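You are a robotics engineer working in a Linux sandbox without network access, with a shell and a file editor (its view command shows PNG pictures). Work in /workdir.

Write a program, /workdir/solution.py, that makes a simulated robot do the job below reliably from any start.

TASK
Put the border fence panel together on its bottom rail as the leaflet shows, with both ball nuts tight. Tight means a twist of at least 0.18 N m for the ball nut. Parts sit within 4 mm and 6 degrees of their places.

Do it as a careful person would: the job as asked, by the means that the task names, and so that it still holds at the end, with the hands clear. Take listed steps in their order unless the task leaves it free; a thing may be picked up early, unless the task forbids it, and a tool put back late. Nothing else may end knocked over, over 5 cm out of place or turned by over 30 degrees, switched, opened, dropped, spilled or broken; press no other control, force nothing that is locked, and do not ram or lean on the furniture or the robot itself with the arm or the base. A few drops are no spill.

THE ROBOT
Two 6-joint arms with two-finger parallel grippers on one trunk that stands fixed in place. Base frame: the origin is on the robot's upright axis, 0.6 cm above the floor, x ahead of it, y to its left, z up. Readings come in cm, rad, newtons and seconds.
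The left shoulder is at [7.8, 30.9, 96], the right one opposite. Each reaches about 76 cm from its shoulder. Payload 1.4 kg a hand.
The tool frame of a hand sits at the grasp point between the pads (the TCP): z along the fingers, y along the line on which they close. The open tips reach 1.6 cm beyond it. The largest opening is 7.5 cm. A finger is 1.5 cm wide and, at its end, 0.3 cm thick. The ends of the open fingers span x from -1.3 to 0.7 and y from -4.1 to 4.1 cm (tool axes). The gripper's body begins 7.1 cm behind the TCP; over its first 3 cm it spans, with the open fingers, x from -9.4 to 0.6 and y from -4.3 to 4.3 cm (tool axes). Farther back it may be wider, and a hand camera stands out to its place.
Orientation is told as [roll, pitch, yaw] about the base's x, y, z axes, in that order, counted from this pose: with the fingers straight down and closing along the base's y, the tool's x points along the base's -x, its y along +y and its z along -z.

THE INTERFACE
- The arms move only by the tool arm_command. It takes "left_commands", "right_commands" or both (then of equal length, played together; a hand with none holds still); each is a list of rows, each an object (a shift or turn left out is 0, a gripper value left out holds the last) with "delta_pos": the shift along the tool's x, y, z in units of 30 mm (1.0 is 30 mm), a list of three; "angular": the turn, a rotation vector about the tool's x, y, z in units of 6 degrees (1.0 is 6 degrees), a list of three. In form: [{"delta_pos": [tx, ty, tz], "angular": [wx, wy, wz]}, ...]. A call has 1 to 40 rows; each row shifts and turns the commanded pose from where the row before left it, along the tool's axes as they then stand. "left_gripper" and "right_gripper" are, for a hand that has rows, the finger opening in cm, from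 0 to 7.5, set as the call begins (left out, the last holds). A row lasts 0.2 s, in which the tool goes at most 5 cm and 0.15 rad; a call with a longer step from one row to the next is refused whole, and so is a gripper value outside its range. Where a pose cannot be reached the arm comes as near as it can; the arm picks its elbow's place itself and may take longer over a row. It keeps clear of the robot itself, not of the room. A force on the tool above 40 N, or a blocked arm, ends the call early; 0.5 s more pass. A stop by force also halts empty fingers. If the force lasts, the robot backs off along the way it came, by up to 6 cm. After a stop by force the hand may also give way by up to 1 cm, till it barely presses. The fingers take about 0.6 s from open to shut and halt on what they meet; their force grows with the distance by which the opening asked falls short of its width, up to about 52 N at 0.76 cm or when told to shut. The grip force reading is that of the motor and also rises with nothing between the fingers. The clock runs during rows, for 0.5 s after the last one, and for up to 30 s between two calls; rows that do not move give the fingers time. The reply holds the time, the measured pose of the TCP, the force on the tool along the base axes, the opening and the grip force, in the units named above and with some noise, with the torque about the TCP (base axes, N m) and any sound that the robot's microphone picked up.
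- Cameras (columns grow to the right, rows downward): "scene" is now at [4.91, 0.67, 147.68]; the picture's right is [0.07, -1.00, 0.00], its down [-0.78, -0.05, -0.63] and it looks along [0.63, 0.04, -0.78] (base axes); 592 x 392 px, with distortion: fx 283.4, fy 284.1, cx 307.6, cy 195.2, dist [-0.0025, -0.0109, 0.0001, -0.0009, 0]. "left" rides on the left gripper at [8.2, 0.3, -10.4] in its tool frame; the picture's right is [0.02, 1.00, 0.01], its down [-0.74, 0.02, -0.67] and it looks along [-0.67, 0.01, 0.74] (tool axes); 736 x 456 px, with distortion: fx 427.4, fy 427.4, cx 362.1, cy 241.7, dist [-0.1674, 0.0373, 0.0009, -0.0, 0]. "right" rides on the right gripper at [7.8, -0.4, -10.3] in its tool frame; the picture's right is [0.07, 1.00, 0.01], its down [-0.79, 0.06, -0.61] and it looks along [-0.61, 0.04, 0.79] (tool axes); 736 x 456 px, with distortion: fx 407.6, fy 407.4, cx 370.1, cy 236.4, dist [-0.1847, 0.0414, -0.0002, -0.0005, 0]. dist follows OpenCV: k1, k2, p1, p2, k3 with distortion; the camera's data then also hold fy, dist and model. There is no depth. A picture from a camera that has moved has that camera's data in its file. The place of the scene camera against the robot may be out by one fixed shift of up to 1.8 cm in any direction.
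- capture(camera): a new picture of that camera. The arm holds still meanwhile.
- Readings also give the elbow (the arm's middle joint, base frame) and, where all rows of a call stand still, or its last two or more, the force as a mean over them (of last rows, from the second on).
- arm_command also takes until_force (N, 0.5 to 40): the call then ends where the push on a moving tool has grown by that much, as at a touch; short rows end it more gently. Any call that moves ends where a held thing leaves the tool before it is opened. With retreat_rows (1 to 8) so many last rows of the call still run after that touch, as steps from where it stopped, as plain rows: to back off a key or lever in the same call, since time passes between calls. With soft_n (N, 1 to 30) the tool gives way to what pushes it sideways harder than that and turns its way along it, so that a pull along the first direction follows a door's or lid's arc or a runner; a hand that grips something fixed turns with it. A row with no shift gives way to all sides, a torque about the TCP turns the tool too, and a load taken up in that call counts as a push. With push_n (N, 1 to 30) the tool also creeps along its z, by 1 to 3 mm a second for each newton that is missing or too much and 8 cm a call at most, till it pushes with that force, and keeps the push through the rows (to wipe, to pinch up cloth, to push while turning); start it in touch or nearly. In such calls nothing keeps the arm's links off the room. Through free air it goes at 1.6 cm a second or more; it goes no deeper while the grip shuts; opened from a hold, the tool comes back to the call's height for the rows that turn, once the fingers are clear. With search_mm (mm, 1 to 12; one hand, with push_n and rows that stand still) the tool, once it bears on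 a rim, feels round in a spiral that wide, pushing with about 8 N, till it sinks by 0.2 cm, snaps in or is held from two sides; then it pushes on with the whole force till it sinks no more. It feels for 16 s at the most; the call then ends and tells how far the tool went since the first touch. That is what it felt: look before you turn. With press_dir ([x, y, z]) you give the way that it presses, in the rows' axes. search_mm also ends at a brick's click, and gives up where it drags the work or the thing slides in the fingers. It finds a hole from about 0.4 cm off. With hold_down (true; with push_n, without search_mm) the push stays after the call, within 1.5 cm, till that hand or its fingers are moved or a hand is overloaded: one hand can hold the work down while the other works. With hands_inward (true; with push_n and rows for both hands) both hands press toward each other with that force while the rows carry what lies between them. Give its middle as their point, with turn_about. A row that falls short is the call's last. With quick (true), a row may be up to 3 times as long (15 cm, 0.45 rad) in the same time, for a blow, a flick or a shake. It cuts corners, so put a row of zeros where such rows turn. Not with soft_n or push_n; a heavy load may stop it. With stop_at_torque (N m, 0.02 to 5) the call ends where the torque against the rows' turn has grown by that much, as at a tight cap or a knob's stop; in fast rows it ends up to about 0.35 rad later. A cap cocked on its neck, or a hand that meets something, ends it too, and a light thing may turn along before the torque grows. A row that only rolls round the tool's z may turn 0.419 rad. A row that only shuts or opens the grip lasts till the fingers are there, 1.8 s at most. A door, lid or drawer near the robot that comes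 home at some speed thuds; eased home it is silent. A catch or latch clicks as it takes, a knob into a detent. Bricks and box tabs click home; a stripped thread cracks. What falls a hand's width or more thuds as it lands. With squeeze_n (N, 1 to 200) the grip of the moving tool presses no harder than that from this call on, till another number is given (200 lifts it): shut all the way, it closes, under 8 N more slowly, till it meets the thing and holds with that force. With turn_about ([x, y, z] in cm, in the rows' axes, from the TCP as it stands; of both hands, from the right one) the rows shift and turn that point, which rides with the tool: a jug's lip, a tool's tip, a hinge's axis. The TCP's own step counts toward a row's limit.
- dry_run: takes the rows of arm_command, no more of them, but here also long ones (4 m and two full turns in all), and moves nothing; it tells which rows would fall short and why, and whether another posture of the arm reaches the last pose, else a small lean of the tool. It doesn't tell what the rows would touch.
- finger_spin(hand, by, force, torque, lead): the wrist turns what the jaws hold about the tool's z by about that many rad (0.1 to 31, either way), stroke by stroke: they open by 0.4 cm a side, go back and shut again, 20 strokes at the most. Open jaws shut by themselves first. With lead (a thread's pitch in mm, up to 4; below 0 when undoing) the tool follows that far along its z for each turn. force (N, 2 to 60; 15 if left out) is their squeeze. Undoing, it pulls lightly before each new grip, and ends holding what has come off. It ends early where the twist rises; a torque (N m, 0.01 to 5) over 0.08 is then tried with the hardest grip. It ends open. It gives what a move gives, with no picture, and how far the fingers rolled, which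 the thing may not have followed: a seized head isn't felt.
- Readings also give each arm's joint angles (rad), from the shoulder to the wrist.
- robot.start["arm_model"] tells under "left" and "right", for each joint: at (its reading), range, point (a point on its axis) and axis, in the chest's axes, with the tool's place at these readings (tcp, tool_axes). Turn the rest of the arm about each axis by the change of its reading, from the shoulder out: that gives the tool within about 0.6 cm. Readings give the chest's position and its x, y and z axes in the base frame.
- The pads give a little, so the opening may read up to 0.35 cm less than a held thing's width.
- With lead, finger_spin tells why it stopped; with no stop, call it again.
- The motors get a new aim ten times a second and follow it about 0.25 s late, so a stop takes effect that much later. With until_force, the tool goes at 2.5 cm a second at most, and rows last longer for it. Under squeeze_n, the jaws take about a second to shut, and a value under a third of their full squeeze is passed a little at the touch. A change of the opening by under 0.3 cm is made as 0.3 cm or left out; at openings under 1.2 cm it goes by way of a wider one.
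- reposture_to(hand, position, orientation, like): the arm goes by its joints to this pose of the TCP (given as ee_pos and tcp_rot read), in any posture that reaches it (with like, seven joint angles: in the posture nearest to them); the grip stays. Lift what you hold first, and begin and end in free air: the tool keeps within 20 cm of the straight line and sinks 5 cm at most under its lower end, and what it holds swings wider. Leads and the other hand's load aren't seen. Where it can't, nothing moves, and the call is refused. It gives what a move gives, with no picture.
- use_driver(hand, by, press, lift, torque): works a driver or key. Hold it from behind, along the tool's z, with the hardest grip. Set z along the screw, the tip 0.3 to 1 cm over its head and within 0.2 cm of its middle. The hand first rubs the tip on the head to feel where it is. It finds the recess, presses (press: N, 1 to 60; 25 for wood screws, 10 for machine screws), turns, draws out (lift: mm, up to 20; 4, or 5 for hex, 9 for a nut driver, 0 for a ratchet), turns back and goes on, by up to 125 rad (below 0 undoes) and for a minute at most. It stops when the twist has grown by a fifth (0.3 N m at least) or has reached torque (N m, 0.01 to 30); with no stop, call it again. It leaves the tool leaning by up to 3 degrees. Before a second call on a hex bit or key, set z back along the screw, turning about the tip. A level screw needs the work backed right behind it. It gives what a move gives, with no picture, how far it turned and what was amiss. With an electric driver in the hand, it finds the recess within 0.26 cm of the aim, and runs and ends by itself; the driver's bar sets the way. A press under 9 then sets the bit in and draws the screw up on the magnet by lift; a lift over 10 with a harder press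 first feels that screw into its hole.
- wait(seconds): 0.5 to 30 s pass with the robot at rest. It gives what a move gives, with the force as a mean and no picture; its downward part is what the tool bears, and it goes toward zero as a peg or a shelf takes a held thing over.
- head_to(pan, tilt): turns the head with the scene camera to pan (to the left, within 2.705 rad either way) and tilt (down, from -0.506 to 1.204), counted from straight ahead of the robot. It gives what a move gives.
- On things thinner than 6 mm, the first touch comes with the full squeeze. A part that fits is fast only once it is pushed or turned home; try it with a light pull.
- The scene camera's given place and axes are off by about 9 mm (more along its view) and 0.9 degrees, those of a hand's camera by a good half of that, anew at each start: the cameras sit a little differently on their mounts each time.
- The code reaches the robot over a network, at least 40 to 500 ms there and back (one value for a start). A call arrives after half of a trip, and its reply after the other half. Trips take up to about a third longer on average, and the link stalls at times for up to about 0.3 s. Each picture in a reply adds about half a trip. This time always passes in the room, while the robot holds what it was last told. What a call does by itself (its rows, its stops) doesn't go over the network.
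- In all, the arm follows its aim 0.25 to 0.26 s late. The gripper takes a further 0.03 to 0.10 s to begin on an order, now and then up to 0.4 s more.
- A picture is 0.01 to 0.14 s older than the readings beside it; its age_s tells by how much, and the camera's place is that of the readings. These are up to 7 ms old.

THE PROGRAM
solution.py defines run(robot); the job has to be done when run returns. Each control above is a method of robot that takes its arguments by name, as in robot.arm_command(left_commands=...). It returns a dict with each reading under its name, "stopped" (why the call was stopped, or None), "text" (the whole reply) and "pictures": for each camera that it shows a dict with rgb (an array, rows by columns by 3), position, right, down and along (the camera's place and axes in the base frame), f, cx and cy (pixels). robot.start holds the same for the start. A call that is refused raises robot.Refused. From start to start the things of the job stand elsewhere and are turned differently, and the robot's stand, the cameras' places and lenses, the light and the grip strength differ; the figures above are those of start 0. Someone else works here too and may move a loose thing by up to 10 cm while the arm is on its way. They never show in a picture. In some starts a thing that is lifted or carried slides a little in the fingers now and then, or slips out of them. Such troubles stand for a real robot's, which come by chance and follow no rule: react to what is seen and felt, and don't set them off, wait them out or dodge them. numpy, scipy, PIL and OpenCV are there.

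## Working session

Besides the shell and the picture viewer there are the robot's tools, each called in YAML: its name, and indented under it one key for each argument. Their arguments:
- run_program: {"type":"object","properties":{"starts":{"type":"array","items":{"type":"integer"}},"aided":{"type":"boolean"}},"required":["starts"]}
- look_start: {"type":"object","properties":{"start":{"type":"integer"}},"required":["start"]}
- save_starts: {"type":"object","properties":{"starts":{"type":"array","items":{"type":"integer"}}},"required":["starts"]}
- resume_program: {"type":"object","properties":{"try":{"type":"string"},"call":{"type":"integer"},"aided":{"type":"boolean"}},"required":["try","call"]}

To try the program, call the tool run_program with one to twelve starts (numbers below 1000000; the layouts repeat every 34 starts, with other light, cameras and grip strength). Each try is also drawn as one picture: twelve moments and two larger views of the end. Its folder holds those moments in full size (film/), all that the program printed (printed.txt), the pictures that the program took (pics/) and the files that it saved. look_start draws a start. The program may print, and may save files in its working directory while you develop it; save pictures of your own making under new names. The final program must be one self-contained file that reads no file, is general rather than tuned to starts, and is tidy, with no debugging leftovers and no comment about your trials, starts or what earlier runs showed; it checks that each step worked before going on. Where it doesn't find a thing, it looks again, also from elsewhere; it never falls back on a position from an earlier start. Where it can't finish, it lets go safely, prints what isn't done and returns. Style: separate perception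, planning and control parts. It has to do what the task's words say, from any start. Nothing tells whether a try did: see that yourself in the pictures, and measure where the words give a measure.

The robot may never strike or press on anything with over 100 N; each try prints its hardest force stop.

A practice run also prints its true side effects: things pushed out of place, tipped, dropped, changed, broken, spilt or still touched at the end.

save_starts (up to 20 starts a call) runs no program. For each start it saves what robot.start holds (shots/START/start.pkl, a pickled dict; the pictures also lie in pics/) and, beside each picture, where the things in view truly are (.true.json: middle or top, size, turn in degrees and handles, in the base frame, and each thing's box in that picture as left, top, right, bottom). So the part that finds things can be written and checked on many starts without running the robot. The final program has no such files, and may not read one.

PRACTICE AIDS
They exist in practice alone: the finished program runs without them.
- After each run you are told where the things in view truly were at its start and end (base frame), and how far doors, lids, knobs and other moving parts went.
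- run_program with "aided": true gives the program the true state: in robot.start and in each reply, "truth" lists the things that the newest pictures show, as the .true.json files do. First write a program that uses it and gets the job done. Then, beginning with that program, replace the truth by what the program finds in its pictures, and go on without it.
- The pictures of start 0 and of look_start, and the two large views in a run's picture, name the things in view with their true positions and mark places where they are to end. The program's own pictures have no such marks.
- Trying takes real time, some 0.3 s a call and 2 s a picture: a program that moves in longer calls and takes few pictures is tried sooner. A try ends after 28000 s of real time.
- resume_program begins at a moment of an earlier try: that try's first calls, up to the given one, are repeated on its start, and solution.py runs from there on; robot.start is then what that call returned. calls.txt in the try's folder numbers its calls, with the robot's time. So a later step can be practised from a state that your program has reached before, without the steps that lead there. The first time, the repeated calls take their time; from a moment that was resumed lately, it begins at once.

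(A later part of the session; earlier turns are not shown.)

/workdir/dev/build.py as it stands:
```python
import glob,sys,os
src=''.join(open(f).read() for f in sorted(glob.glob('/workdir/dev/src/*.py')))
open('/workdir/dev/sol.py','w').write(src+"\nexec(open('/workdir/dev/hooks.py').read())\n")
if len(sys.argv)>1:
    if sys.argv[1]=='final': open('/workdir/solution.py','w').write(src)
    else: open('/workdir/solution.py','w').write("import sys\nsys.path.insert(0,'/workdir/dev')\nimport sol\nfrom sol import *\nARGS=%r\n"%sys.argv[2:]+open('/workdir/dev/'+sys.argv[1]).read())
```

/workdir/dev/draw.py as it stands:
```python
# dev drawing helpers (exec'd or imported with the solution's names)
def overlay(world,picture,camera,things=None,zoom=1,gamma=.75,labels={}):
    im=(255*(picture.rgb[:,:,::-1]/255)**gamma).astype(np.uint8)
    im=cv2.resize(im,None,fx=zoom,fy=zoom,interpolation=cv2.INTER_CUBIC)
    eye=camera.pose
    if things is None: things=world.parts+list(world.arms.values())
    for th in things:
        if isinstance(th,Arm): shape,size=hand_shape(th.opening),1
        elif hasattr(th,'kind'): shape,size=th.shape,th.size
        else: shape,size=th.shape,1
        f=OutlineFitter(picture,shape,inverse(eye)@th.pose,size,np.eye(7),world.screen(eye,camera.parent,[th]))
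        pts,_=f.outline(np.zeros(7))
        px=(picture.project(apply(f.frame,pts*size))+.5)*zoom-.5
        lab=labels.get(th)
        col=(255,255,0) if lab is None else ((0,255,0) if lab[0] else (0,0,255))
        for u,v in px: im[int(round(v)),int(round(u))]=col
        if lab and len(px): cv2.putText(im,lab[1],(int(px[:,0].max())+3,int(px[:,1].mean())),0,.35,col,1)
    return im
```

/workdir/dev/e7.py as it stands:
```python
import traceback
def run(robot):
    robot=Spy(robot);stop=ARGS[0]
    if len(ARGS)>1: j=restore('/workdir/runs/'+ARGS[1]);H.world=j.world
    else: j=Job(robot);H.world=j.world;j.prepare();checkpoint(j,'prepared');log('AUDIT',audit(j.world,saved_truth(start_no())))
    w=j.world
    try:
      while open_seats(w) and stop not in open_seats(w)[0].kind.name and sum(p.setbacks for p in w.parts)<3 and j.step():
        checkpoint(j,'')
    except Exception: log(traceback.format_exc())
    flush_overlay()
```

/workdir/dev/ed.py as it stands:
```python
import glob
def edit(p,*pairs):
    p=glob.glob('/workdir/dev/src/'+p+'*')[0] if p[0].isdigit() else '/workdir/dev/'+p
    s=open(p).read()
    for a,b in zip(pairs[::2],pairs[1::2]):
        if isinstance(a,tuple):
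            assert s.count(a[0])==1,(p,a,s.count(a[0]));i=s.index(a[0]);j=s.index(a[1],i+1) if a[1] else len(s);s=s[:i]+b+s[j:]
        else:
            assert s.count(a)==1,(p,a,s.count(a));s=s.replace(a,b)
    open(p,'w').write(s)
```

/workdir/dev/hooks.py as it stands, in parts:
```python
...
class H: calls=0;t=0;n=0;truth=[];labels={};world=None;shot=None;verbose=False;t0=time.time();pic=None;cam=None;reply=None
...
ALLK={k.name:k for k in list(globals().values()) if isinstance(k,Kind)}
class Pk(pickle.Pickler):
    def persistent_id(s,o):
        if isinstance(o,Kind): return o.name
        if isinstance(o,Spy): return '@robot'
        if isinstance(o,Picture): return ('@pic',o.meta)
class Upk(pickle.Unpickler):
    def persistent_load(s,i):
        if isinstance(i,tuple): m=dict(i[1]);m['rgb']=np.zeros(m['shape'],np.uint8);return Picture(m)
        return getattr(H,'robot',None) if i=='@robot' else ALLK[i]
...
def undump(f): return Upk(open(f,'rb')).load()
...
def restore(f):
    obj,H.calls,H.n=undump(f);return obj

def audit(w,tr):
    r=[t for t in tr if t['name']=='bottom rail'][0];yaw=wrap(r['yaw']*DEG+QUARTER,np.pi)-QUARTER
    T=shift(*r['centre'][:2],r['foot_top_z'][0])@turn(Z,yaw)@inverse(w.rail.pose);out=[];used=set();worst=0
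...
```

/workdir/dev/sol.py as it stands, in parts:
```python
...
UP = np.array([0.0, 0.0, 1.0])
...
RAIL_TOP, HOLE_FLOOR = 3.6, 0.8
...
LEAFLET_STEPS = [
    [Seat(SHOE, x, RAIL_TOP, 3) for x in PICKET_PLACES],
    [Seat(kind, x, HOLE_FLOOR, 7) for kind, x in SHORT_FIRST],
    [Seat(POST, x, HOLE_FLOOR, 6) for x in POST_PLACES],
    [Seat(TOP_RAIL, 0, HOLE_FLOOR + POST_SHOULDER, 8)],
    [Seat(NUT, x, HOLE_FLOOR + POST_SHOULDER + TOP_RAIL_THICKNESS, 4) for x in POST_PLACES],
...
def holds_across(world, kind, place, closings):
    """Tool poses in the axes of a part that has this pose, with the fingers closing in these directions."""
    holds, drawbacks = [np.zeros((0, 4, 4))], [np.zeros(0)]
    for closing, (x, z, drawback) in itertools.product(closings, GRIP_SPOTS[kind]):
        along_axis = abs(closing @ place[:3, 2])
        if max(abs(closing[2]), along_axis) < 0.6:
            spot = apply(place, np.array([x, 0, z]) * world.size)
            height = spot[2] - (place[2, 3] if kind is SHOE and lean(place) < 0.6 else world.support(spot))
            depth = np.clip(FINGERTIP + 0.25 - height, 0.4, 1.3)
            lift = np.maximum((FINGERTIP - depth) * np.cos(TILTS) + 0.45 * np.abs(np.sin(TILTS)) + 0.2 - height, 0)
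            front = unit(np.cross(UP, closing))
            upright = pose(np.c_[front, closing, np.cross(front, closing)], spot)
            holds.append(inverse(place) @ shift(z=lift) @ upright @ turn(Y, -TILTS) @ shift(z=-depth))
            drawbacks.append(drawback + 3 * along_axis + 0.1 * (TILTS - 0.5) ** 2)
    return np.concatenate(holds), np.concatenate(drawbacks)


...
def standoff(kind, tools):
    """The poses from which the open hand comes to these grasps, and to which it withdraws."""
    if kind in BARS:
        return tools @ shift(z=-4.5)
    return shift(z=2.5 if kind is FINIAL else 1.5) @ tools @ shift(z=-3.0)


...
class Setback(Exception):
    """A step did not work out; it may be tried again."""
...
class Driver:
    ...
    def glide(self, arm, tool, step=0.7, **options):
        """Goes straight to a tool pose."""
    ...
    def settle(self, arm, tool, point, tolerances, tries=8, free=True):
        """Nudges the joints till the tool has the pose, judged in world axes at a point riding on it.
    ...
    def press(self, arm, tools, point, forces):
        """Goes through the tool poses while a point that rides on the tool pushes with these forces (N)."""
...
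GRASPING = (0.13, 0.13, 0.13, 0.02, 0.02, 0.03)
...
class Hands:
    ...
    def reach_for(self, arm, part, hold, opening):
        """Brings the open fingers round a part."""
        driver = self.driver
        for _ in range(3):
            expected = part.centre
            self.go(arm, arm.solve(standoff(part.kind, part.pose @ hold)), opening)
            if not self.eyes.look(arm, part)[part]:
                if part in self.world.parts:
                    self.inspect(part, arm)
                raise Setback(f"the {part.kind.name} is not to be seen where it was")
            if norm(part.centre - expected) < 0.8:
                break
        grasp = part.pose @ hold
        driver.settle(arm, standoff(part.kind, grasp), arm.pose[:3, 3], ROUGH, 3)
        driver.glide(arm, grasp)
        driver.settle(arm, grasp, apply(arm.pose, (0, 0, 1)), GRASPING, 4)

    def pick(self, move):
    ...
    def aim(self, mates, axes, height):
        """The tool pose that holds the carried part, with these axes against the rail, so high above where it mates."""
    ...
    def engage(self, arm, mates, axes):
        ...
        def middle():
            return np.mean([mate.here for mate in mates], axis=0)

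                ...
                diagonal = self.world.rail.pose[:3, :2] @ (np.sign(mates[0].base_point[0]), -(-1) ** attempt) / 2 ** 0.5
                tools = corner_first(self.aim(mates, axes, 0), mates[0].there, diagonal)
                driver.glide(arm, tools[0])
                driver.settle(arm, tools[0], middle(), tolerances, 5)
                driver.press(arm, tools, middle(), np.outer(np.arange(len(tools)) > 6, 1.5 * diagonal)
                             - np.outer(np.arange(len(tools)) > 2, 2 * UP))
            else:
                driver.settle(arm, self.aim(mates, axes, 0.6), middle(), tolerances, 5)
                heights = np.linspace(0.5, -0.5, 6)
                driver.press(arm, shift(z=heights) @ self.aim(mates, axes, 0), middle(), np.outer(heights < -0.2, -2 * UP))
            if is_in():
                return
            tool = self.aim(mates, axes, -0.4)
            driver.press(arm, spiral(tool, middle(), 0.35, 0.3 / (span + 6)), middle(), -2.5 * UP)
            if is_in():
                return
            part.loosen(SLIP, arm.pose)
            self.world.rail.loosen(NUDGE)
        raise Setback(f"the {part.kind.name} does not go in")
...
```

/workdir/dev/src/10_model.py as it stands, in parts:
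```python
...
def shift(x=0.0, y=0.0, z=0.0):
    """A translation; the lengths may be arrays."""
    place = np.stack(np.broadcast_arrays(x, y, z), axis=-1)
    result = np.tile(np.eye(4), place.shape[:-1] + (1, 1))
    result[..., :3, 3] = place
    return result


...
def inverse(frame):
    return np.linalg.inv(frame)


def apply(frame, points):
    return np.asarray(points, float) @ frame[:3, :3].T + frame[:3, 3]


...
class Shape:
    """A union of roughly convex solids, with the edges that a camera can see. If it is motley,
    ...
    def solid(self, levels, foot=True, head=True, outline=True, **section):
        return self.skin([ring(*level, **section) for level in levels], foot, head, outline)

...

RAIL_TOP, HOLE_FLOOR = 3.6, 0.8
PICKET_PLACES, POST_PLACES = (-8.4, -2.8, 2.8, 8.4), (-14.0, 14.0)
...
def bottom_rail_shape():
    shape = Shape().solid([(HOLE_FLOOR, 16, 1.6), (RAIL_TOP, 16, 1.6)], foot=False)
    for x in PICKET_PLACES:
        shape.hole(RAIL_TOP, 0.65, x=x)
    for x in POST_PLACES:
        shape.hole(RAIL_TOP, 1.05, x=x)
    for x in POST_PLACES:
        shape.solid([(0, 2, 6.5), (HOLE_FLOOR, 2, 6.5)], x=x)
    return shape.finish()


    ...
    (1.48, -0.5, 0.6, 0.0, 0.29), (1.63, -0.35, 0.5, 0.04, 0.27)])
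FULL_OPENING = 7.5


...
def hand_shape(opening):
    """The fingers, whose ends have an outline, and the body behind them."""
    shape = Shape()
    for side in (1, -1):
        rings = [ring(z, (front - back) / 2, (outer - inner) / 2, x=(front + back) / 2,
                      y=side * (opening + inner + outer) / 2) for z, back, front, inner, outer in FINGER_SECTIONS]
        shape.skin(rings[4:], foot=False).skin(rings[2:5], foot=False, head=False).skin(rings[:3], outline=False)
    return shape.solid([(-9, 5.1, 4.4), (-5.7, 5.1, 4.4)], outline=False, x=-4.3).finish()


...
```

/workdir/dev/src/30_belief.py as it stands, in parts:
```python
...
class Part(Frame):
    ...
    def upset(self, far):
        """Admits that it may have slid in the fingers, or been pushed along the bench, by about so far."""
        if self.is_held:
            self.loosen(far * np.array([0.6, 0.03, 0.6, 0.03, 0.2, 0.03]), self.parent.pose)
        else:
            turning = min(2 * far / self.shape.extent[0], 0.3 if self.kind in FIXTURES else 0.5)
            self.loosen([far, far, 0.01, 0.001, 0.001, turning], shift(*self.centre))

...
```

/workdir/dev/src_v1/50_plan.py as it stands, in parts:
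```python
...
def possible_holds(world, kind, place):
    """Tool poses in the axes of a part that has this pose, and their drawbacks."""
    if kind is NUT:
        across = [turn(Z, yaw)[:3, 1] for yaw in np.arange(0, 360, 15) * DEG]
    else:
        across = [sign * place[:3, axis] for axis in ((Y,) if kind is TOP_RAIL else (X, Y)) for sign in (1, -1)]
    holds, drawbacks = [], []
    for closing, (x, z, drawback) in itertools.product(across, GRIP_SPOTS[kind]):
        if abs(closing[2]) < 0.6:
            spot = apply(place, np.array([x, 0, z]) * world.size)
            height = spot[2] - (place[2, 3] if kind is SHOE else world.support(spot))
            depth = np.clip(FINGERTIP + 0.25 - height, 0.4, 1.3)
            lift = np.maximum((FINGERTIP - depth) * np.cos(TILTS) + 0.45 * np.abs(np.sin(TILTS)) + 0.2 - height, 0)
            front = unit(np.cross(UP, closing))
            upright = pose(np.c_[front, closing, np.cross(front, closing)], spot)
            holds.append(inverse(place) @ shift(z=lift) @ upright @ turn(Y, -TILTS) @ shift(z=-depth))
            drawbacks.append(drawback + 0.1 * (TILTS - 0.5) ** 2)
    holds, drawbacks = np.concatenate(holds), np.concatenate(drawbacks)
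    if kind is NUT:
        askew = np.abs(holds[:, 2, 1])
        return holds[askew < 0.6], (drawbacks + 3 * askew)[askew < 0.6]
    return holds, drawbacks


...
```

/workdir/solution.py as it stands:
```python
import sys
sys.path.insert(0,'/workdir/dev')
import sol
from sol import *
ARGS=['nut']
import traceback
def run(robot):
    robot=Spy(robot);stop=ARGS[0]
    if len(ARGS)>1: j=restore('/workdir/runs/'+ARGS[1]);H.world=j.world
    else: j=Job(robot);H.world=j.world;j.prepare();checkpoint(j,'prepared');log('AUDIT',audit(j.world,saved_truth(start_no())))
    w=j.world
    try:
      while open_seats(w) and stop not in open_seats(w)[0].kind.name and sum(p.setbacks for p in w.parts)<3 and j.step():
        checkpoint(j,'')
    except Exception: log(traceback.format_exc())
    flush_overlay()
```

```bash
cd /workdir/dev; python3 - <<'E'
from ed import edit
edit('10',"RAIL_TOP, HOLE_FLOOR = 3.6, 0.8","RAIL_FEET, HOLE_FLOOR, RAIL_TOP = 0.8, 1.2, 3.6",
 "Shape().solid([(HOLE_FLOOR, 16, 1.6)","Shape().solid([(RAIL_FEET, 16, 1.6)",
 "(HOLE_FLOOR, 2, 6.5)], x=x)","(RAIL_FEET, 2, 6.5)], x=x)",
 "FULL_OPENING = 7.5\n","FULL_OPENING, PALM = 7.5, -5.7\n",
 "(-5.7, 5.1, 4.4)]","(PALM, 5.1, 4.4)]")
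edit('52',"""    return np.concatenate(holds), np.concatenate(drawbacks)
""","""    holds, drawbacks = np.concatenate(holds), np.concatenate(drawbacks)
    spine = np.outer(np.linspace(0, kind.shape.extent[2] * world.size, 20), UP)
    x, _, z = np.moveaxis((inverse(holds)[:, None] @ shift(*spine.T))[..., :3, 3], -1, 0)
    is_clear = ~((z < PALM + 0.6) & (x > -11) & (x < 10)).any(axis=1)
    return holds[is_clear], drawbacks[is_clear]
""")
edit('70',"""        driver.settle(arm, grasp, apply(arm.pose, (0, 0, 1)), GRASPING, 4)
""","""        if driver.settle(arm, grasp, apply(arm.pose, (0, 0, 1)), GRASPING, 4) > 5:
            driver.glide(arm, standoff(part.kind, grasp))
            part.upset(0.5)
            raise Setback(f"the fingers do not get round the {part.kind.name}")
""",
"""                heights = np.linspace(0.5, -0.5, 6)
                driver.press(arm, shift(z=heights) @ self.aim(mates, axes, 0), middle(), np.outer(heights < -0.2, -2 * UP))
""","""                driver.glide(arm, self.aim(mates, axes, -0.7), 0.3, free=False)
""")
edit('hooks.py',"        if isinstance(o,Spy): return '@robot'\n","        if isinstance(o,Spy): return '@robot'\n        if isinstance(o,Seat): return ALLS.index(o)\n",
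"        if isinstance(i,tuple): m=","        if isinstance(i,int): return ALLS[i]\n        if isinstance(i,tuple): m=",
"class Pk(","ALLS=[s for st in LEAFLET_STEPS for s in st]\nclass Pk(",
"    obj,H.calls,H.n=undump(f);return obj","""    obj,H.calls,H.n=undump(f)
    for p in obj.world.parts:
        if p.seat: p.seat=next(s for s in ALLS if s.kind is p.kind and s.x==p.seat.x)
    return obj""")
E
grep -n "CHECKPOINT\|PUT" /workdir/runs/023_start{8,10,12}/log.txt | grep -A1 "PUT picket shoe" | grep CHECK | cut -c1-100; python3 build.py e7.py nut
```

```text
/workdir/runs/023_start8/log.txt:32:[74 194] CHECKPOINT  real 229s
/workdir/runs/023_start8/log.txt:45:[94 224] CHECKPOINT  real 265s
/workdir/runs/023_start8/log.txt:58:[114 260] CHECKPOINT  real 305s
/workdir/runs/023_start8/log.txt:72:[142 304] CHECKPOINT  real 355s
/workdir/runs/023_start10/log.txt:40:[89 193] CHECKPOINT  real 237s
/workdir/runs/023_start10/log.txt:53:[111 220] CHECKPOINT  real 271s
/workdir/runs/023_start10/log.txt:66:[134 251] CHECKPOINT  real 307s
/workdir/runs/023_start10/log.txt:81:[161 287] CHECKPOINT  real 353s
/workdir/runs/023_start12/log.txt:40:[92 211] CHECKPOINT  real 254s
/workdir/runs/023_start12/log.txt:53:[116 250] CHECKPOINT  real 293s
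/workdir/runs/023_start12/log.txt:66:[141 280] CHECKPOINT  real 327s
/workdir/runs/023_start12/log.txt:80:[169 322] CHECKPOINT  real 376s
```

run_program:
  starts: [8,10,12,16]
  aided: true

```text
start 8: the program ran to its end; ended at 1800 s after 562 calls; force stops 0; side effects: fence shoe0 is still touched; picture: runs/024_start8/film.png
truly, at the start (base frame, cm): bottom rail middle [46.4, 10.3, 76.4], turned -80.0 degrees; picket shoe middle [24.8, 42.3, 76.4], turned 7.0 degrees; plain picket middle [44.7, 52.4, 85.6], turned 100.0 degrees; bud finial middle [42.5, -29.5, 78.6], turned 57.0 degrees; picket shoe middle [62.2, 50.0, 75.4], turned -27.0 degrees; twisted picket middle [45.1, 46.4, 86.7], turned -81.0 degrees; bud finial middle [33.8, -24.7, 78.6], turned -82.0 degrees; picket shoe middle [28.0, 13.4, 75.4], turned 62.0 degrees; twisted picket middle [45.6, 40.4, 86.7], turned 95.0 degrees; bud finial middle [43.3, -20.9, 78.6], turned 123.0 degrees; picket shoe middle [28.5, 22.2, 75.4], turned 160.0 degrees; plain picket middle [46.1, 34.4, 85.6], turned 8.0 degrees; bud finial middle [52.6, -16.1, 78.6], turned 167.0 degrees; end post middle [35.2, 46.7, 84.8], turned 95.0 degrees; end post middle [35.9, 38.4, 84.8], turned -87.0 degrees; punched top rail middle [44.1, -13.1, 77.2], turned -169.0 degrees
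truly, at the end (base frame, cm): bottom rail middle [46.4, 10.3, 76.4], turned -80.0 degrees; picket shoe middle [24.8, 42.1, 79.5], turned 8.0 degrees; plain picket middle [44.8, 18.9, 85.9], turned 100.0 degrees; bud finial middle [42.5, -29.5, 78.6], turned 57.0 degrees; picket shoe middle [62.2, 50.0, 75.4], turned -27.0 degrees; twisted picket middle [45.1, 46.4, 86.7], turned -81.0 degrees; bud finial middle [33.8, -24.7, 78.6], turned -82.0 degrees; picket shoe middle [45.7, 13.5, 79.2], turned 12.0 degrees; twisted picket middle [45.6, 40.4, 86.7], turned 95.0 degrees; bud finial middle [43.3, -20.9, 78.6], turned 123.0 degrees; picket shoe middle [44.8, 19.0, 79.2], turned -170.0 degrees; plain picket middle [45.8, 34.3, 85.6], turned 5.0 degrees; bud finial middle [52.6, -16.1, 78.6], turned 167.0 degrees; end post middle [35.2, 46.7, 84.8], turned 95.0 degrees; end post middle [35.9, 38.4, 84.8], turned -87.0 degrees; punched top rail middle [44.1, -13.1, 77.2], turned -169.0 degrees
Setback: the picket shoe does not sit right.

start 10: the program ran to its end; ended at 298 s after 179 calls; force stops 0; side effects: none; picture: runs/024_start10/film.png
truly, at the start (base frame, cm): bottom rail middle [47.9, 2.4, 76.2], turned -89.0 degrees; picket shoe middle [37.4, 56.6, 75.3], turned 130.0 degrees; plain picket middle [47.4, 45.6, 85.2], turned 100.0 degrees; bud finial middle [38.1, -7.0, 77.4], turned 83.0 degrees; picket shoe middle [46.5, 22.3, 75.9], turned 93.0 degrees; twisted picket middle [48.4, 39.8, 86.2], turned 100.0 degrees; bud finial middle [69.6, -30.1, 77.4], turned -10.0 degrees; picket shoe middle [62.9, 27.6, 75.3], turned -65.0 degrees; twisted picket middle [49.4, 34.0, 86.2], turned 9.0 degrees; bud finial middle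 [45.5, -29.7, 78.3], turned -56.0 degrees; picket shoe middle [27.4, 9.9, 75.3], turned -82.0 degrees; plain picket middle [50.5, 28.2, 85.2], turned -164.0 degrees; bud finial middle [59.6, -40.3, 78.3], turned 110.0 degrees; end post middle [38.7, 39.2, 84.4], turned 100.0 degrees; end post middle [40.1, 31.2, 84.4], turned 100.0 degrees; punched top rail middle [47.4, -21.0, 76.5], turned 19.0 degrees
truly, at the end (base frame, cm): bottom rail middle [47.9, 2.4, 76.2], turned -89.0 degrees; picket shoe middle [47.9, 10.8, 78.9], turned 90.0 degrees; bud finial middle [38.1, -7.0, 77.4], turned 83.0 degrees; picket shoe middle [46.5, 22.3, 75.9], turned 93.0 degrees; bud finial middle [69.6, -30.1, 77.4], turned -10.0 degrees; picket shoe middle [64.4, 24.9, 75.3], turned -168.0 degrees; twisted picket middle [49.4, 34.0, 86.2], turned 9.0 degrees; bud finial middle [45.5, -29.7, 78.3], turned -56.0 degrees; picket shoe middle [47.9, 10.9, 80.6], turned 0.0 degrees; plain picket middle [50.5, 28.2, 85.2], turned -164.0 degrees; bud finial middle [59.6, -40.3, 78.3], turned 110.0 degrees; end post middle [38.7, 39.2, 84.4], turned 100.0 degrees; end post middle [40.1, 31.2, 84.4], turned 100.0 degrees; punched top rail middle [47.4, -21.0, 76.5], turned 19.0 degrees; ball nut middle [33.7, -36.9, 76.7], turned -98.0 degrees; ball nut middle [38.9, -30.6, 76.7], turned -144.0 degrees
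Setback: the picket shoe does not sit right.
Setback: the picket shoe does not sit right.
Setback: the picket shoe is not where it was put.
Setback: the picket shoe does not sit right.

start 12: the program ran to its end; ended at 811 s after 451 calls; force stops 0; side effects: the hand isn't clear of fence picket1; picture: runs/024_start12/film.png
truly, at the start (base frame, cm): bottom rail middle [46.8, -10.6, 76.2], turned -99.0 degrees; picket shoe middle [37.3, -1.4, 75.2], turned 117.0 degrees; plain picket middle [60.6, 29.4, 85.3], turned 84.0 degrees; bud finial middle [31.5, -15.1, 77.4], turned 165.0 degrees; picket shoe middle [51.2, 49.5, 75.2], turned -159.0 degrees; twisted picket middle [60.0, 23.4, 86.3], turned 79.0 degrees; bud finial middle [35.2, -50.3, 78.4], turned -179.0 degrees; picket shoe middle [43.5, 14.8, 76.1], turned 156.0 degrees; twisted picket middle [59.4, 17.5, 86.3], turned -94.0 degrees; bud finial middle [40.1, -41.0, 78.4], turned 86.0 degrees; picket shoe middle [30.2, -6.0, 75.2], turned -124.0 degrees; plain picket middle [58.8, 11.6, 85.3], turned -2.0 degrees; bud finial middle [47.2, -29.5, 75.4], turned 109.0 degrees; end post middle [50.4, 25.5, 84.5], turned -97.0 degrees; end post middle [49.6, 17.3, 84.5], turned -3.0 degrees; punched top rail middle [45.5, -35.3, 77.0], turned 155.0 degrees
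truly, at the end (base frame, cm): bottom rail middle [46.8, -10.6, 76.2], turned -99.0 degrees; picket shoe middle [46.4, -13.4, 78.9], turned 171.0 degrees; plain picket middle [45.5, -19.1, 85.6], turned 81.0 degrees; bud finial middle [31.5, -15.1, 77.4], turned 165.0 degrees; picket shoe middle [48.2, -2.0, 78.9], turned 171.0 degrees; twisted picket middle [47.3, -7.7, 86.6], turned 81.0 degrees; bud finial middle [35.2, -50.3, 78.4], turned -179.0 degrees; picket shoe middle [45.5, -19.1, 78.9], turned 172.0 degrees; twisted picket middle [46.4, -13.4, 86.6], turned -99.0 degrees; bud finial middle [40.1, -41.0, 78.4], turned 86.0 degrees; picket shoe middle [47.3, -7.8, 78.9], turned -99.0 degrees; plain picket middle [48.2, -2.0, 85.6], turned -9.0 degrees; bud finial middle [47.2, -29.5, 75.4], turned 109.0 degrees; end post middle [49.1, 3.7, 84.8], turned -99.0 degrees; end post middle [44.6, -24.8, 84.8], turned -9.0 degrees; punched top rail middle [46.9, -10.6, 92.4], turned -99.0 degrees

start 16: the program ran to its end; ended at 761 s after 374 calls; force stops 0; side effects: the hand isn't clear of fence post0; picture: runs/024_start16/film.png
truly, at the start (base frame, cm): bottom rail middle [37.7, -2.8, 76.2], turned -90.0 degrees; picket shoe middle [36.9, 49.5, 75.3], turned -152.0 degrees; plain picket middle [46.5, 36.9, 84.9], turned 92.0 degrees; bud finial middle [37.7, -49.3, 78.3], turned -138.0 degrees; picket shoe middle [25.1, 34.3, 76.1], turned -12.0 degrees; twisted picket middle [46.7, 31.2, 85.9], turned 4.0 degrees; bud finial middle [24.3, -54.6, 77.4], turned 127.0 degrees; picket shoe middle [22.6, 49.2, 75.3], turned 160.0 degrees; twisted picket middle [46.9, 25.5, 85.9], turned 92.0 degrees; bud finial middle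 [41.6, -35.2, 78.3], turned -121.0 degrees; picket shoe middle [64.6, 30.8, 75.3], turned 61.0 degrees; plain picket middle [47.1, 19.8, 84.9], turned 92.0 degrees; bud finial middle [44.3, -48.2, 78.3], turned 167.0 degrees; end post middle [37.3, 31.9, 84.2], turned 92.0 degrees; end post middle [37.6, 24.1, 84.2], turned -88.0 degrees; punched top rail middle [39.8, -28.2, 76.9], turned 9.0 degrees
truly, at the end (base frame, cm): bottom rail middle [37.7, -2.8, 76.2], turned -90.0 degrees; plain picket middle [37.8, -11.1, 85.2], turned 90.0 degrees; bud finial middle [37.7, -49.3, 78.3], turned -138.0 degrees; twisted picket middle [37.7, 0.0, 86.2], turned 2.0 degrees; bud finial middle [24.3, -54.6, 77.4], turned 127.0 degrees; twisted picket middle [37.7, -5.6, 86.2], turned 0.0 degrees; bud finial middle [41.6, -35.2, 78.3], turned -121.0 degrees; picket shoe middle [37.8, -11.1, 78.8], turned 0.0 degrees; bud finial middle [44.3, -48.2, 78.3], turned 167.0 degrees; end post middle [37.8, -16.6, 84.5], turned 90.0 degrees; punched top rail middle [39.8, -28.2, 76.9], turned 9.0 degrees; ball nut middle [50.2, -14.4, 75.9], turned 168.0 degrees; ball nut middle [56.5, -52.9, 75.8], turned -91.0 degrees; border fence finishing board middle [41.3, -37.7, 75.5], turned -81.0 degrees; border fence leaflet middle [69.5, -3.5, 87.4], turned -96.0 degrees; buffing cloth middle [52.9, -67.7, 75.5], its own corners [[67.4, -55.7, 74.5], [40.5, -57.2, 74.5], [37.7, -78.7, 74.5], [67.1, -77.8, 74.5]], 53% lying open
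```

```bash
cd /workdir/runs; grep -v " pic \|CHECK" 024_start8/log.txt | cut -c1-190 | head -70; echo ...; tail -n 5 024_start8/log.txt | cut -c1-300; tail -n 3 024_start8/calls.txt | cut -c1-300; cat 024_start8/printed.txt | tail
```

```text
[128 384] AUDIT k 1.040/1.041 worst 0.3; MISS picket shoe [25. 42.]; MISS plain picket [45. 52.]; MISS bud finial [ 42. -30.]; MISS picket shoe [62. 50.]; MISS twisted picket [45. 46.]; MISS
[179 581] MOVE picket shoe left [30.55 21.21 75.42] cost 0.0 hold [ 0.   -0.34  1.88] tilt 16 -8.4
[184 628]    settle 1 0.35 [-0.38  0.06 -0.09] -> [-0.01 -0.03 -0.03] F [ 1.4 -0.4 -0.1]
[189 635]    settle 4 2.13 [-0.02  0.13 -0.4 ] -> [ 0.05  0.07 -0.25] F [0.1 0.4 1.6]
[195 640] MOVE picket shoe left [30.19 21.4  78.63] cost 0.0 hold [-0.   -0.31  2.18] tilt 15 -8.4
[215 686]    settle 8 5.54 [ 1.85 -4.58 -0.85] -> [-0.2   0.12 -0.18] F [-3.6 -0.1  2.9]
[220 691] PUT picket shoe (-8.4, np.float64(0.9)) true [-8.45  0.22  4.52] yaw 2 tilt 0 | believed [-8.4   0.25  4.54] yaw 1.3 lean 1.0
[275 888] MOVE plain picket left [46.9  51.21 85.67] cost 0.1 hold [ 0.19 -0.   17.52] tilt 28 -8.4
[279 918]    settle 1 0.29 [ 0.06 -0.27  0.  ] -> [-0.05 -0.03 -0.01] F [ 2.8  1.8 -0.3]
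[281 921]    settle 1 0.57 [-0.02 -0.13 -0.02] -> [-0.05 -0.05 -0.02] F [-1.5  0.5  1. ]
[287 928] MOVE plain picket left [46.58 51.04 90.59] cost 0.0 hold [ 0.07 -0.   17.57] tilt 28 -8.4
[299 975] doubt 0.11390600018095622 true [-12.72  -0.2   16.14] yaw 1 tilt 0 | believed [-8.74  0.19 16.13] yaw 0.2 lean 0.4
[300 981]    settle 1 0.92 [ 0.21 -0.37 -0.55] -> [ 0.04  0.04 -0.21] F [-1.3  0.8 -1.4]
[301 983]    depth [array([-0.06, -0.06, -0.73])] [  6.43   9.99  13.84 -12.51  -7.28  -3.23]
[303 984] doubt 0.08762842702456411 true [-12.2   -0.58  14.03] yaw 1 tilt 0 | believed [-12.16  -0.48  14.  ] yaw 1.2 lean 0.3
[308 995]    settle 5 2.17 [ 1.21 -3.77 -0.08] -> [-0.05  0.08  0.36] F [-2.6  1.1 -2.5]
[309 996]    depth [array([-0.05,  0.01, -0.72])] [-0.51  9.61 -5.58  5.39  4.94 -7.01]
[315 1004] PUT plain picket (-8.4, np.float64(0.29)) true [-8.41 -0.08 10.95] yaw 0 tilt 0 | believed [-8.37 -0.03 10.91] yaw 0.1 lean 0.1
[368 1222] MOVE picket shoe left [29.92 12.49 75.49] cost 0.3 hold [-0.17  0.    1.87] tilt 8 -2.8
[372 1240]    settle 1 0.97 [-0.13  0.12  0.29] -> [-0.09  0.11  0.23] F [ 2.1 -0.9 -0.9]
[377 1246]    settle 4 2.83 [-0.26  0.07  0.29] -> [0.19 0.03 0.28] F [-0.6  0.3 -2.5]
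[383 1252] MOVE picket shoe left [30.09 12.51 78.69] cost 0.3 hold [-0.07  0.01  1.6 ] tilt 8 2.8
[401 1323]    settle 8 4.84 [ 2.42 -4.11 -0.9 ] -> [ 0.19 -0.21 -0.04] F [ 2.6 -1.4  2. ]
[406 1328] PUT picket shoe (2.8, np.float64(1.12)) true [ 2.51 -0.15  4.52] yaw -1 tilt 0 | believed [ 2.5  -0.16  4.6 ] yaw -0.8 lean 1.1
[406 1328] SETBACK the picket shoe does not sit right
[456 1491] MOVE picket shoe right [47.58 10.48 79.41] cost 0.8 hold [-0.    0.88  1.66] tilt 45 -2.8
[464 1514]    settle 0 0.70 [-0.03  0.17 -0.01] -> [-0.03  0.17 -0.01] F [ 1.22  2.3  -1.03]
[468 1525]    settle 3 1.15 [-0.12  0.31  0.05] -> [0.09 0.09 0.04] F [-3.4 -3.9  0. ]
[474 1530] MOVE picket shoe right [48.41  6.32 82.48] cost 0.5 hold [0.01 0.93 1.67] tilt 45 -2.8
[489 1569]    settle 8 2.63 [ 0.55 -3.54 -1.52] -> [-0.05  0.04 -0.07] F [-11.5  -8.4  -0.5]
[494 1575] PUT picket shoe (-2.8, np.float64(0.37)) true [-3.15 -0.13  4.52] yaw 2 tilt 0 | believed [-2.86 -0.08  4.56] yaw 1.9 lean 0.4
[547 1754] MOVE picket shoe left [27.01 41.31 76.45] cost 0.9 hold [-0.    0.99  1.55] tilt 52 2.8
[551 1787]    settle 1 0.82 [-0.38 -0.14  0.18] -> [ 0.11 -0.06  0.12] F [-0.2 -0.2 -0.8]
[556 1793]    settle 4 2.64 [-0.38 -0.01  0.18] -> [ 0.26 -0.13  0.13] F [ 1.8 -1.4 -2.4]
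...
[550 1767] pic 203 left sh:0.76/4 !ba:0.30/10 po:0.88/2 !po:0.47/0
[551 1787]    settle 1 0.82 [-0.38 -0.14  0.18] -> [ 0.11 -0.06  0.12] F [-0.2 -0.2 -0.8]
[556 1793]    settle 4 2.64 [-0.38 -0.01  0.18] -> [ 0.26 -0.13  0.13] F [ 1.8 -1.4 -2.4]
[562 1799] pic 204 left sh:0.72/17 !ba:0.50/23 po:0.87/2 !po:0.14/1
[562 1799] CHECKPOINT  real 2386s
560 1798.5 s arm_command
561 1799.4 s arm_command
562 1799.7 s capture
Setback: the picket shoe does not sit right.
```

```bash
cd /workdir/runs; grep -v "CHECK" 024_start10/log.txt | cut -c1-170 | tail -n +22 | head -60; echo; tail -n 22 024_start16/log.txt | cut -c1-200
```

```text
[54 136]    settle 1 1.01 [ 0.09 -0.13 -0.15] -> [ 0.07 -0.1  -0.  ] F [-3.2 -1.9  1.6]
[59 141] pic 18 left sh:0.84/6 ba:0.84/16 pl:0.99/6
[59 141] MOVE picket shoe left [36.82 56.79 77.8 ] cost 0.0 hold [ 1.21 -0.01  1.95] tilt 52 -8.4
[63 151] pic 19 left bo:0.82/7 sh:0.79/1 ba:0.94/13 pu:0.94/2 sh:0.92/19 sh:1.00/2 pl:0.95/2
[66 159] pic 20 right bo:0.96/3 !sh:0.60/3
[69 161] pic 21 right bo:0.91/5 sh:0.90/5 pl:0.92/0
[77 170]    settle 8 13.36 [ 0.    0.04 -1.18] -> [-0.28  0.13 -0.36] F [-3.2  1.6  3. ]
[81 173] PUT picket shoe (-8.4, np.float64(4.23)) true [-8.27  0.05  4.43] yaw 0 tilt 0 | believed [-8.31 -0.11  4.87] yaw -2.0 lean 21.1
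[81 173] SETBACK the picket shoe does not sit right
[81 173] pic 22 left bo:0.93/1 sh:0.53/3 ba:0.90/17 pu:0.99/1 sh:0.89/9 sh:1.00/1 pl:0.92/2
[82 173] MOVE picket shoe left [27.33  9.96 75.09] cost 0.0 hold [ 0.   -0.47  1.87] tilt 22 -8.4
[82 173] pic 23 scene !bo:0.90/2 !ba:0.87/3 !bo:0.82/3 !pu:0.93/4 !sh:0.68/0 !nu:0.92/0 !fi:0.91/0 !sh:0.85/0 !pl:0.96/1 !po:0.98/0 !fi:0.57/0
[85 179] pic 24 left bo:0.97/3 sh:1.00/11
[87 181]    settle 2 0.32 [-0.   -0.25  0.16] -> [-0.02 -0.05 -0.05] F [ 2.6 -1.8 -1.1]
[90 185]    settle 2 0.87 [-0.21 -0.15 -0.1 ] -> [-0.06 -0.08  0.04] F [ 2.1 -1.1 -0.6]
[95 189] pic 25 left bo:0.93/2 sh:0.85/5
[95 189] MOVE picket shoe left [27.29 10.11 78.59] cost 0.4 hold [-0.01 -0.48  1.8 ] tilt 22 -8.4
[100 202] pic 26 left bo:0.94/1 sh:0.76/3 ba:0.86/17 pu:0.99/1 sh:0.87/8 sh:0.85/5 pl:0.92/5
[108 210]    settle 8 15.59 [-0.26  0.21 -1.64] -> [-0.36  0.26 -1.71] F [-2.7 -1.2 10.5]
[113 215] PUT picket shoe (-8.4, np.float64(6.14)) true [-8.17  0.44  6.1 ] yaw 0 tilt 0 | believed [-8.19  0.31  6.27] yaw 0.4 lean 0.6
[113 215] SETBACK the picket shoe does not sit right
[113 215] pic 27 left bo:0.94/2 sh:0.92/1 ba:0.92/8 pu:0.99/2 sh:0.92/10 sh:0.86/4 pl:0.98/2
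[114 215] MOVE picket shoe left [62.67 27.94 75.17] cost 0.0 hold [ 0.58 -0.    1.85] tilt 27 -8.4
[114 215] pic 28 scene !bo:0.93/2 !ba:0.82/3 !bo:0.92/7 !pu:0.92/5 !sh:0.76/0 !sh:0.81/0 !nu:0.93/0 !nu:0.93/0 !fi:0.92/0 !sh:0.85/0 !pl:0.99/0 !po:0.64/1 !po:0.83/2 !tw:
[117 220] pic 29 left sh:0.88/1 !ba:0.63/5 pl:0.90/0
[119 222]    settle 2 0.82 [-0.42  0.19 -0.07] -> [ 0.04 -0.16  0.04] F [-6.2  0.8  0.1]
[121 225]    settle 1 0.96 [-0.16  0.18 -0.12] -> [ 0.12 -0.03 -0.02] F [-8.6  0.7  0.6]
[126 229] pic 30 left sh:0.82/1 ba:0.72/8 pl:1.00/0
[126 229] MOVE picket shoe left [62.55 28.   78.6 ] cost 2.4 hold [0.62 0.   1.9 ] tilt 28 -8.4
[130 236] pic 31 left bo:0.95/9 sh:0.96/1 ba:0.92/9 pu:0.99/0 sh:0.87/1 sh:0.90/11 pl:0.97/2
[138 244]    settle 8 37.31 [-1.09  0.   -3.42] -> [-1.56  0.2  -3.53] F [-2.6  1.8 11.3]
[143 249] SETBACK the picket shoe is not where it was put
[143 249] pic 32 left bo:0.95/1 ba:0.94/6 pu:0.99/2 sh:0.93/4 sh:0.94/9 pl:0.99/1 sh:0.83/4
[144 249] pic 33 scene !bo:0.92/2 !ba:0.82/4 !bo:0.96/2 !pu:0.92/6 !pl:0.51/1 !sh:0.70/0 !sh:0.82/1 !nu:0.95/0 !nu:0.93/0 !fi:0.90/0 !pl:1.00/0 !po:0.59/1 !po:0.84/2 !tw:
[146 258] pic 34 scene !bo:0.95/2 !ba:0.92/4 !bo:0.95/2 !pu:0.92/4 !pl:0.84/2 !sh:0.73/0 !sh:0.93/1 !nu:0.95/0 !nu:0.93/0 !fi:0.89/0 !pl:0.97/1 !po:0.82/1 !po:0.87/2 !tw:
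[149 267] MOVE picket shoe left [48.23 10.81 80.58] cost 0.1 hold [ 0.   -0.34  1.88] tilt 16 -8.4
[149 267] pic 35 left bo:0.86/8 sh:0.87/14 sh:0.99/5
[152 270] pic 36 left bo:0.94/2 sh:0.93/6 ba:0.89/4 pu:0.99/1 sh:0.92/6 pl:0.97/2 sh:0.91/1 sh:0.86/2
[153 271]    settle 1 0.57 [ 0.61 -0.23  0.42] -> [-0.03  0.08  0.07] F [ 3.5 -1.1 -1.6]
[158 277]    settle 4 1.43 [ 0.86 -0.21  0.82] -> [-0.01  0.08 -0.15] F [-4.6  2.1  0.7]
[163 281] pic 37 left bo:0.93/1 sh:0.98/5 ba:0.87/5 pu:0.99/1 sh:0.89/11 pl:0.99/3 !sh:0.52/16 sh:0.88/3
[163 281] MOVE picket shoe left [48.12 10.68 83.97] cost 0.4 hold [-0.01 -0.28  2.04] tilt 15 -8.4
[166 284] pic 38 left bo:0.95/3 sh:0.83/6 ba:0.86/6 pu:1.00/0 sh:0.89/10 pl:0.94/2 sh:0.85/2
[174 293]    settle 8 14.11 [ 0.62 -0.28 -1.68] -> [-0.01  0.07 -1.69] F [ 0.6  0.4 12. ]
[179 298] PUT picket shoe (-8.4, np.float64(6.18)) true [-8.37  0.15  6.1 ] yaw -1 tilt 0 | believed [-8.38  0.01  6.27] yaw -0.7 lean 0.4
[179 298] SETBACK the picket shoe does not sit right
[179 298] pic 39 left bo:0.94/0 sh:0.91/2 ba:0.90/3 pu:0.99/1 sh:0.91/9 pl:0.99/2 sh:0.87/2

[337 689]    settle 2 1.11 [ 0.22  0.04 -0.06] -> [ 0.06  0.07 -0.1 ] F [ 3.1 -1.4 -0.1]
[338 694]    depth [array([-0.08, -0.02, -0.65])] [ -2.52  23.55  14.4   55.7   17.07 -14.52]
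[344 702] PUT end post (-14.0, np.float64(0.35)) true [-14.02   0.    10.26] yaw 1 tilt 0 | believed [-14.06  -0.03  10.31] yaw 0.2 lean 0.5
[344 702] pic 73 left bo:0.97/7 po:0.85/2 pl:0.83/0
[344 702] CHECKPOINT  real 869s
[345 702] MOVE end post left [37.   32.31 84.12] cost 1.8 hold [ 0.   -0.29 13.1 ] tilt 46 14.0
[345 702] pic 74 scene !bo:0.98/8 !ba:0.72/2 !bo:0.90/1 !pu:0.93/2 !po:0.85/2
[348 710]    settle 0 0.62 [ 0.04  0.11 -0.07] -> [ 0.04  0.11 -0.07] F [-0.64 -0.91  1.7 ]
[348 710] pic 75 left bo:1.00/0 po:0.85/8 ba:0.80/9 po:1.00/4
[350 714]    settle 1 0.59 [0.17 0.17 0.07] -> [ 0.01 -0.02 -0.06] F [ 0.  -0.7  1. ]
[356 722] pic 76 left po:0.90/0 ba:1.00/0
[356 722] CHECKPOINT  real 887s
[356 722] MOVE end post left [36.85 32.21 89.07] cost 1.9 hold [ 0.   -0.31 13.12] tilt 46 14.0
[361 737] pic 77 left po:0.95/0 pu:1.00/2 fi:1.00/9 pl:0.90/2 tw:0.92/6
[364 743] doubt 0.032390474401220185 true [14.02  0.3  13.31] yaw 0 tilt 0 | believed [14.01  0.26 13.32] yaw -0.0 lean 0.5
[364 743] pic 78 right bo:0.99/8 po:0.84/5 pu:0.94/12 !fi:0.69/15 pl:0.79/0 fi:0.94/8 fi:0.87/2 !sh:0.18/1
[366 746]    settle 1 0.89 [-0.11 -0.02  0.03] -> [-0.08 -0.02  0.02] F [-1.5  6.8 -2.3]
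[367 751]    depth [array([ 0.18,  0.01, -1.25])] [ -9.53 -23.27  32.43 -14.66 -54.01  -6.5 ]
[373 759] PUT end post (14.0, np.float64(0.52)) true [14.02  0.1  10.26] yaw 0 tilt 0 | believed [13.94  0.08 10.21] yaw -0.3 lean 0.4
[373 759] pic 79 left po:0.93/3 pu:0.97/4 fi:0.90/6 pl:0.98/0 tw:0.89/4
[373 759] CHECKPOINT  real 939s
[374 759] pic 80 scene !ba:0.61/1 !bo:0.90/1 !pu:0.91/5 !fi:0.96/0 !fi:0.89/0
```

```bash
cd /workdir/runs; grep -v "CHECK\| pic " 024_start12/log.txt | cut -c1-200 | grep -v settle | tail -n +14; tail -n 30 024_start12/log.txt | grep "settle\|pic" | cut -c1-170
```

```text
[184 363] MOVE plain picket left [57.96 10.68 85.35] cost 0.0 hold [ 0.   -0.26 14.7 ] tilt 40 -8.4
[198 381] MOVE plain picket left [58.27 10.6  90.53] cost 0.0 hold [ 0.01 -0.24 14.69] tilt 39 -8.4
[205 394] doubt 0.061048010065166705 true [-8.49  0.13 15.95] yaw 0 tilt 1 | believed [-8.46  0.08 15.94] yaw -0.0 lean 1.1
[209 399]    depth [array([ 0.06,  0.13, -0.78])] [ -4.71 -17.98  13.64 -11.07   2.57   6.52]
[211 402]    depth [array([ 0.06, -0.  , -0.37])] [ -4.73 -18.67  29.38 -27.06  -8.17   8.25]
[212 407]    depth [array([-0.13,  0.03, -1.21])] [  3.02 -12.04  13.43  28.12 -11.68   8.51]
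[218 414] PUT plain picket (-8.4, np.float64(0.26)) true [-8.47  0.04 10.99] yaw 0 tilt 0 | believed [-8.45 -0.04 11.02] yaw -0.2 lean 0.0
[231 447] MOVE plain picket left [59.75 28.49 85.34] cost 2.9 hold [-0.   -0.36 17.14] tilt 64 8.4
[244 464] MOVE plain picket left [59.45 28.56 89.98] cost 2.7 hold [-0.   -0.25 17.39] tilt 64 8.4
[252 482] doubt 0.0986275209716491 true [ 8.59  0.47 15.95] yaw 0 tilt 1 | believed [ 8.5   0.55 15.82] yaw 0.3 lean 0.6
[258 489]    depth [array([ 0.27, -0.24, -0.19])] [ -5.1  -12.93  15.52  -3.17  -7.99   4.58]
[259 495]    depth [array([-0.56,  0.72, -1.86])] [  1.49 -18.74  27.15  -0.94 -12.81   8.81]
[265 502]    depth [array([ 0.32, -0.46, -0.1 ])] [ -5.05 -21.35  37.46 -15.72   4.64   8.77]
[266 507]    depth [array([ 0.04,  0.15, -1.63])] [ -1.69 -16.87  23.48  27.44 -13.36  16.72]
[272 515] PUT plain picket (8.4, np.float64(0.28)) true [ 8.36  0.04 10.99] yaw 0 tilt 0 | believed [ 8.44  0.2  11.03] yaw 0.3 lean 1.0
[273 515] MOVE twisted picket left [59.18 22.53 86.33] cost 0.1 hold [-0.   -0.31 17.52] tilt 52 -2.8
[286 534] MOVE twisted picket left [59.37 22.6  91.37] cost 0.0 hold [-0.   -0.26 17.53] tilt 52 -2.8
[293 548] doubt 0.05440663247423814 true [-3.15 -0.01 16.53] yaw 0 tilt 0 | believed [-3.18 -0.01 16.5 ] yaw -0.0 lean 0.4
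[298 554]    depth [array([ 0.05,  0.25, -0.89])] [ 2.45 18.5   5.73 -4.37  4.36 -7.13]
[302 559]    depth [array([-0.01,  0.04, -0.91])] [ -6.26  13.08  16.53 -14.7   -7.71  13.64]
[308 566] PUT twisted picket (-2.8, np.float64(0.39)) true [-2.86  0.04 11.96] yaw 0 tilt 0 | believed [-2.86  0.08 11.99] yaw -0.4 lean 0.2
[309 566] MOVE twisted picket left [58.59 16.57 86.29] cost 0.3 hold [-0.   -0.34 17.48] tilt 58 2.8
[323 588] MOVE twisted picket left [58.42 16.58 90.86] cost 0.3 hold [-0.01 -0.21 17.53] tilt 58 2.8
[331 605] doubt 0.039710573237813185 true [ 2.83  0.15 16.83] yaw 1 tilt 0 | believed [ 2.73  0.2  16.79] yaw 0.4 lean 0.2
[333 608]    depth [array([ 0.07, -0.09, -0.18])] [  0.93 -15.49  35.27 -33.21  -0.98  -0.85]
[334 614]    depth [array([-0.89,  1.26, -1.73])] [-1.   -4.63 11.81 -8.13 -6.12  4.33]
[339 620]    depth [array([ 0.13, -0.03, -0.16])] [ -6.94 -11.31  27.27 -27.84   9.81   5.18]
[340 626]    depth [array([-0.17,  0.25, -1.4 ])] [-1.6  -3.06  5.71 31.79 -7.61 12.34]
[346 632] PUT twisted picket (2.8, np.float64(0.35)) true [ 2.85  0.06 11.96] yaw 0 tilt 0 | believed [ 2.77  0.06 12.05] yaw -0.4 lean 0.5
[347 632] MOVE end post left [49.58 24.67 84.45] cost 0.0 hold [-0.   -0.26 13.68] tilt 40 -14.0
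[357 650] MOVE end post left [49.82 24.78 89.36] cost 0.0 hold [-0.01 -0.2  13.68] tilt 40 -14.0
[363 662] doubt 0.04429189784678585 true [-14.01   0.15  13.52] yaw -1 tilt 0 | believed [-14.05   0.09  13.65] yaw -0.1 lean 0.2
[367 671]    depth [array([-0.02,  0.08, -0.96])] [-1.92 18.99 22.38 70.32 15.19 20.37]
[373 678] PUT end post (-14.0, np.float64(0.46)) true [-14.09   0.03  10.21] yaw 0 tilt 0 | believed [-14.04   0.06  10.33] yaw 0.7 lean 0.2
[374 678] MOVE end post right [48.75 16.47 84.43] cost 0.9 hold [-0.   -0.38 10.94] tilt 70 14.0
[389 706] MOVE end post right [48.67 16.55 89.68] cost 0.3 hold [-0.   -0.2  10.98] tilt 71 14.0
[396 722] doubt 0.035839145055470555 true [13.91 -0.16 13.23] yaw 1 tilt 0 | believed [13.92 -0.16 13.41] yaw 0.1 lean 0.3
[400 731]    depth [array([-0.13, -0.03, -0.61])] [  4.24  15.69  27.72  58.84 -27.13 -25.61]
[406 738] PUT end post (14.0, np.float64(0.35)) true [13.98  0.05 10.21] yaw 1 tilt 0 | believed [13.92  0.02 10.22] yaw -0.1 lean 0.4
[407 738] MOVE punched top rail right [ 44.51 -36.31  76.88] cost 0.2 hold [1.91 0.   0.78] tilt 22 0
[421 762] MOVE punched top rail right [ 44.88 -36.35  80.17] cost 0.1 hold [ 1.81 -0.    0.82] tilt 22 0
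[426 779] doubt 0.07506623530529623 true [ 0.02 -0.1  23.93] yaw 0 tilt 0 | believed [-0.18  0.14 23.86] yaw 0.3 lean 0.6
[430 784]    depth [array([ 0.17,  0.01, -0.8 ]), array([ 0.19,  0.01, -0.87])] [ -2.06 -11.71   2.96   8.51  11.08   7.84]
[432 786] doubt 0.059361256559657266 true [-0.1  -0.02 21.88] yaw 0 tilt 0 | believed [-0.02  0.11 21.92] yaw -0.1 lean 0.2
[438 792]    depth [array([ 0.12,  0.1 , -0.63]), array([ 0.21,  0.05, -0.59])] [ -3.73 -12.04  12.76  -1.98  10.21   0.37]
[440 794] doubt 0.08540000746222712 true [ 0.1   0.02 20.33] yaw 0 tilt 0 | believed [-0.02 -0.   20.31] yaw 0.1 lean 0.2
[443 797]    depth [array([ 0.1 , -0.03, -0.09]), array([ 0.15, -0.08,  0.09])] [  0.36  -5.    23.81 -19.15  15.59   8.62]
[445 803]    depth [array([-0.13, -0.03, -1.82]), array([-0.05, -0.08, -1.19])] [  0.49  14.39 -14.68  22.81  -1.36   7.11]
[451 811] PUT punched top rail (0, np.float64(0.25)) true [-0.02  0.1  17.6 ] yaw 0 tilt 0 | believed [-0.11  0.13 17.63] yaw 0.1 lean 0.5
[406 738] pic 86 right bo:0.99/1 po:0.88/6 pu:0.98/1 sh:0.96/6 tw:0.81/11 tw:0.83/5 pl:0.90/2 sh:0.94/3
[407 738] pic 87 scene !bo:0.90/4 !bo:0.99/1 !fi:0.87/0 !nu:0.76/1
[411 751]    settle 0 0.78 [-0.13 -0.01 -0.13] -> [-0.13 -0.01 -0.13] F [-2.51  0.22  0.44]
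[411 751] pic 88 right bo:0.92/10 pu:0.97/14 fi:0.78/2 po:0.80/1 fi:0.91/4 nu:0.76/2
[416 757]    settle 4 1.35 [0.32 0.06 0.1 ] -> [ 0.12 -0.    0.13] F [ 2.   0.4 -2. ]
[421 762] pic 89 right bo:0.87/2 pu:0.90/7 fi:0.77/1 po:0.85/1 fi:0.88/6 nu:0.75/1
[426 779] pic 90 right bo:0.96/10 pu:0.78/15
[427 781]    settle 1 0.85 [-0.12 -0.1  -0.17] -> [ 0.02 -0.07 -0.06] F [ 9.7  4.4 -0.5]
[430 784] pic 91 right bo:0.98/11 pu:0.79/32
[432 786] pic 92 right bo:0.97/23 pu:0.84/5 tw:0.84/11
[435 789]    settle 3 0.80 [-0.11  0.07 -0.26] -> [-0.05  0.03 -0.04] F [-1.6 -1.  -6.4]
[438 792] pic 93 right bo:1.00/4 pu:0.90/11 !tw:0.62/1 tw:0.93/2
[440 794]    settle 0 0.53 [ 0.03  0.02 -0.06] -> [ 0.03  0.02 -0.06] F [ 3.7  2.1 -1.8]
[440 794] pic 94 right bo:0.99/7 pu:0.86/5 tw:0.72/1 tw:0.93/0
[443 797] pic 95 right bo:1.00/10 pu:0.79/0 tw:0.68/1 tw:0.91/1
[445 803] pic 96 right bo:0.99/10 pu:0.86/1 tw:0.91/4 tw:0.93/2
[451 811] pic 97 right bo:1.00/3 pu:0.93/2 tw:0.81/1 tw:0.76/2
```

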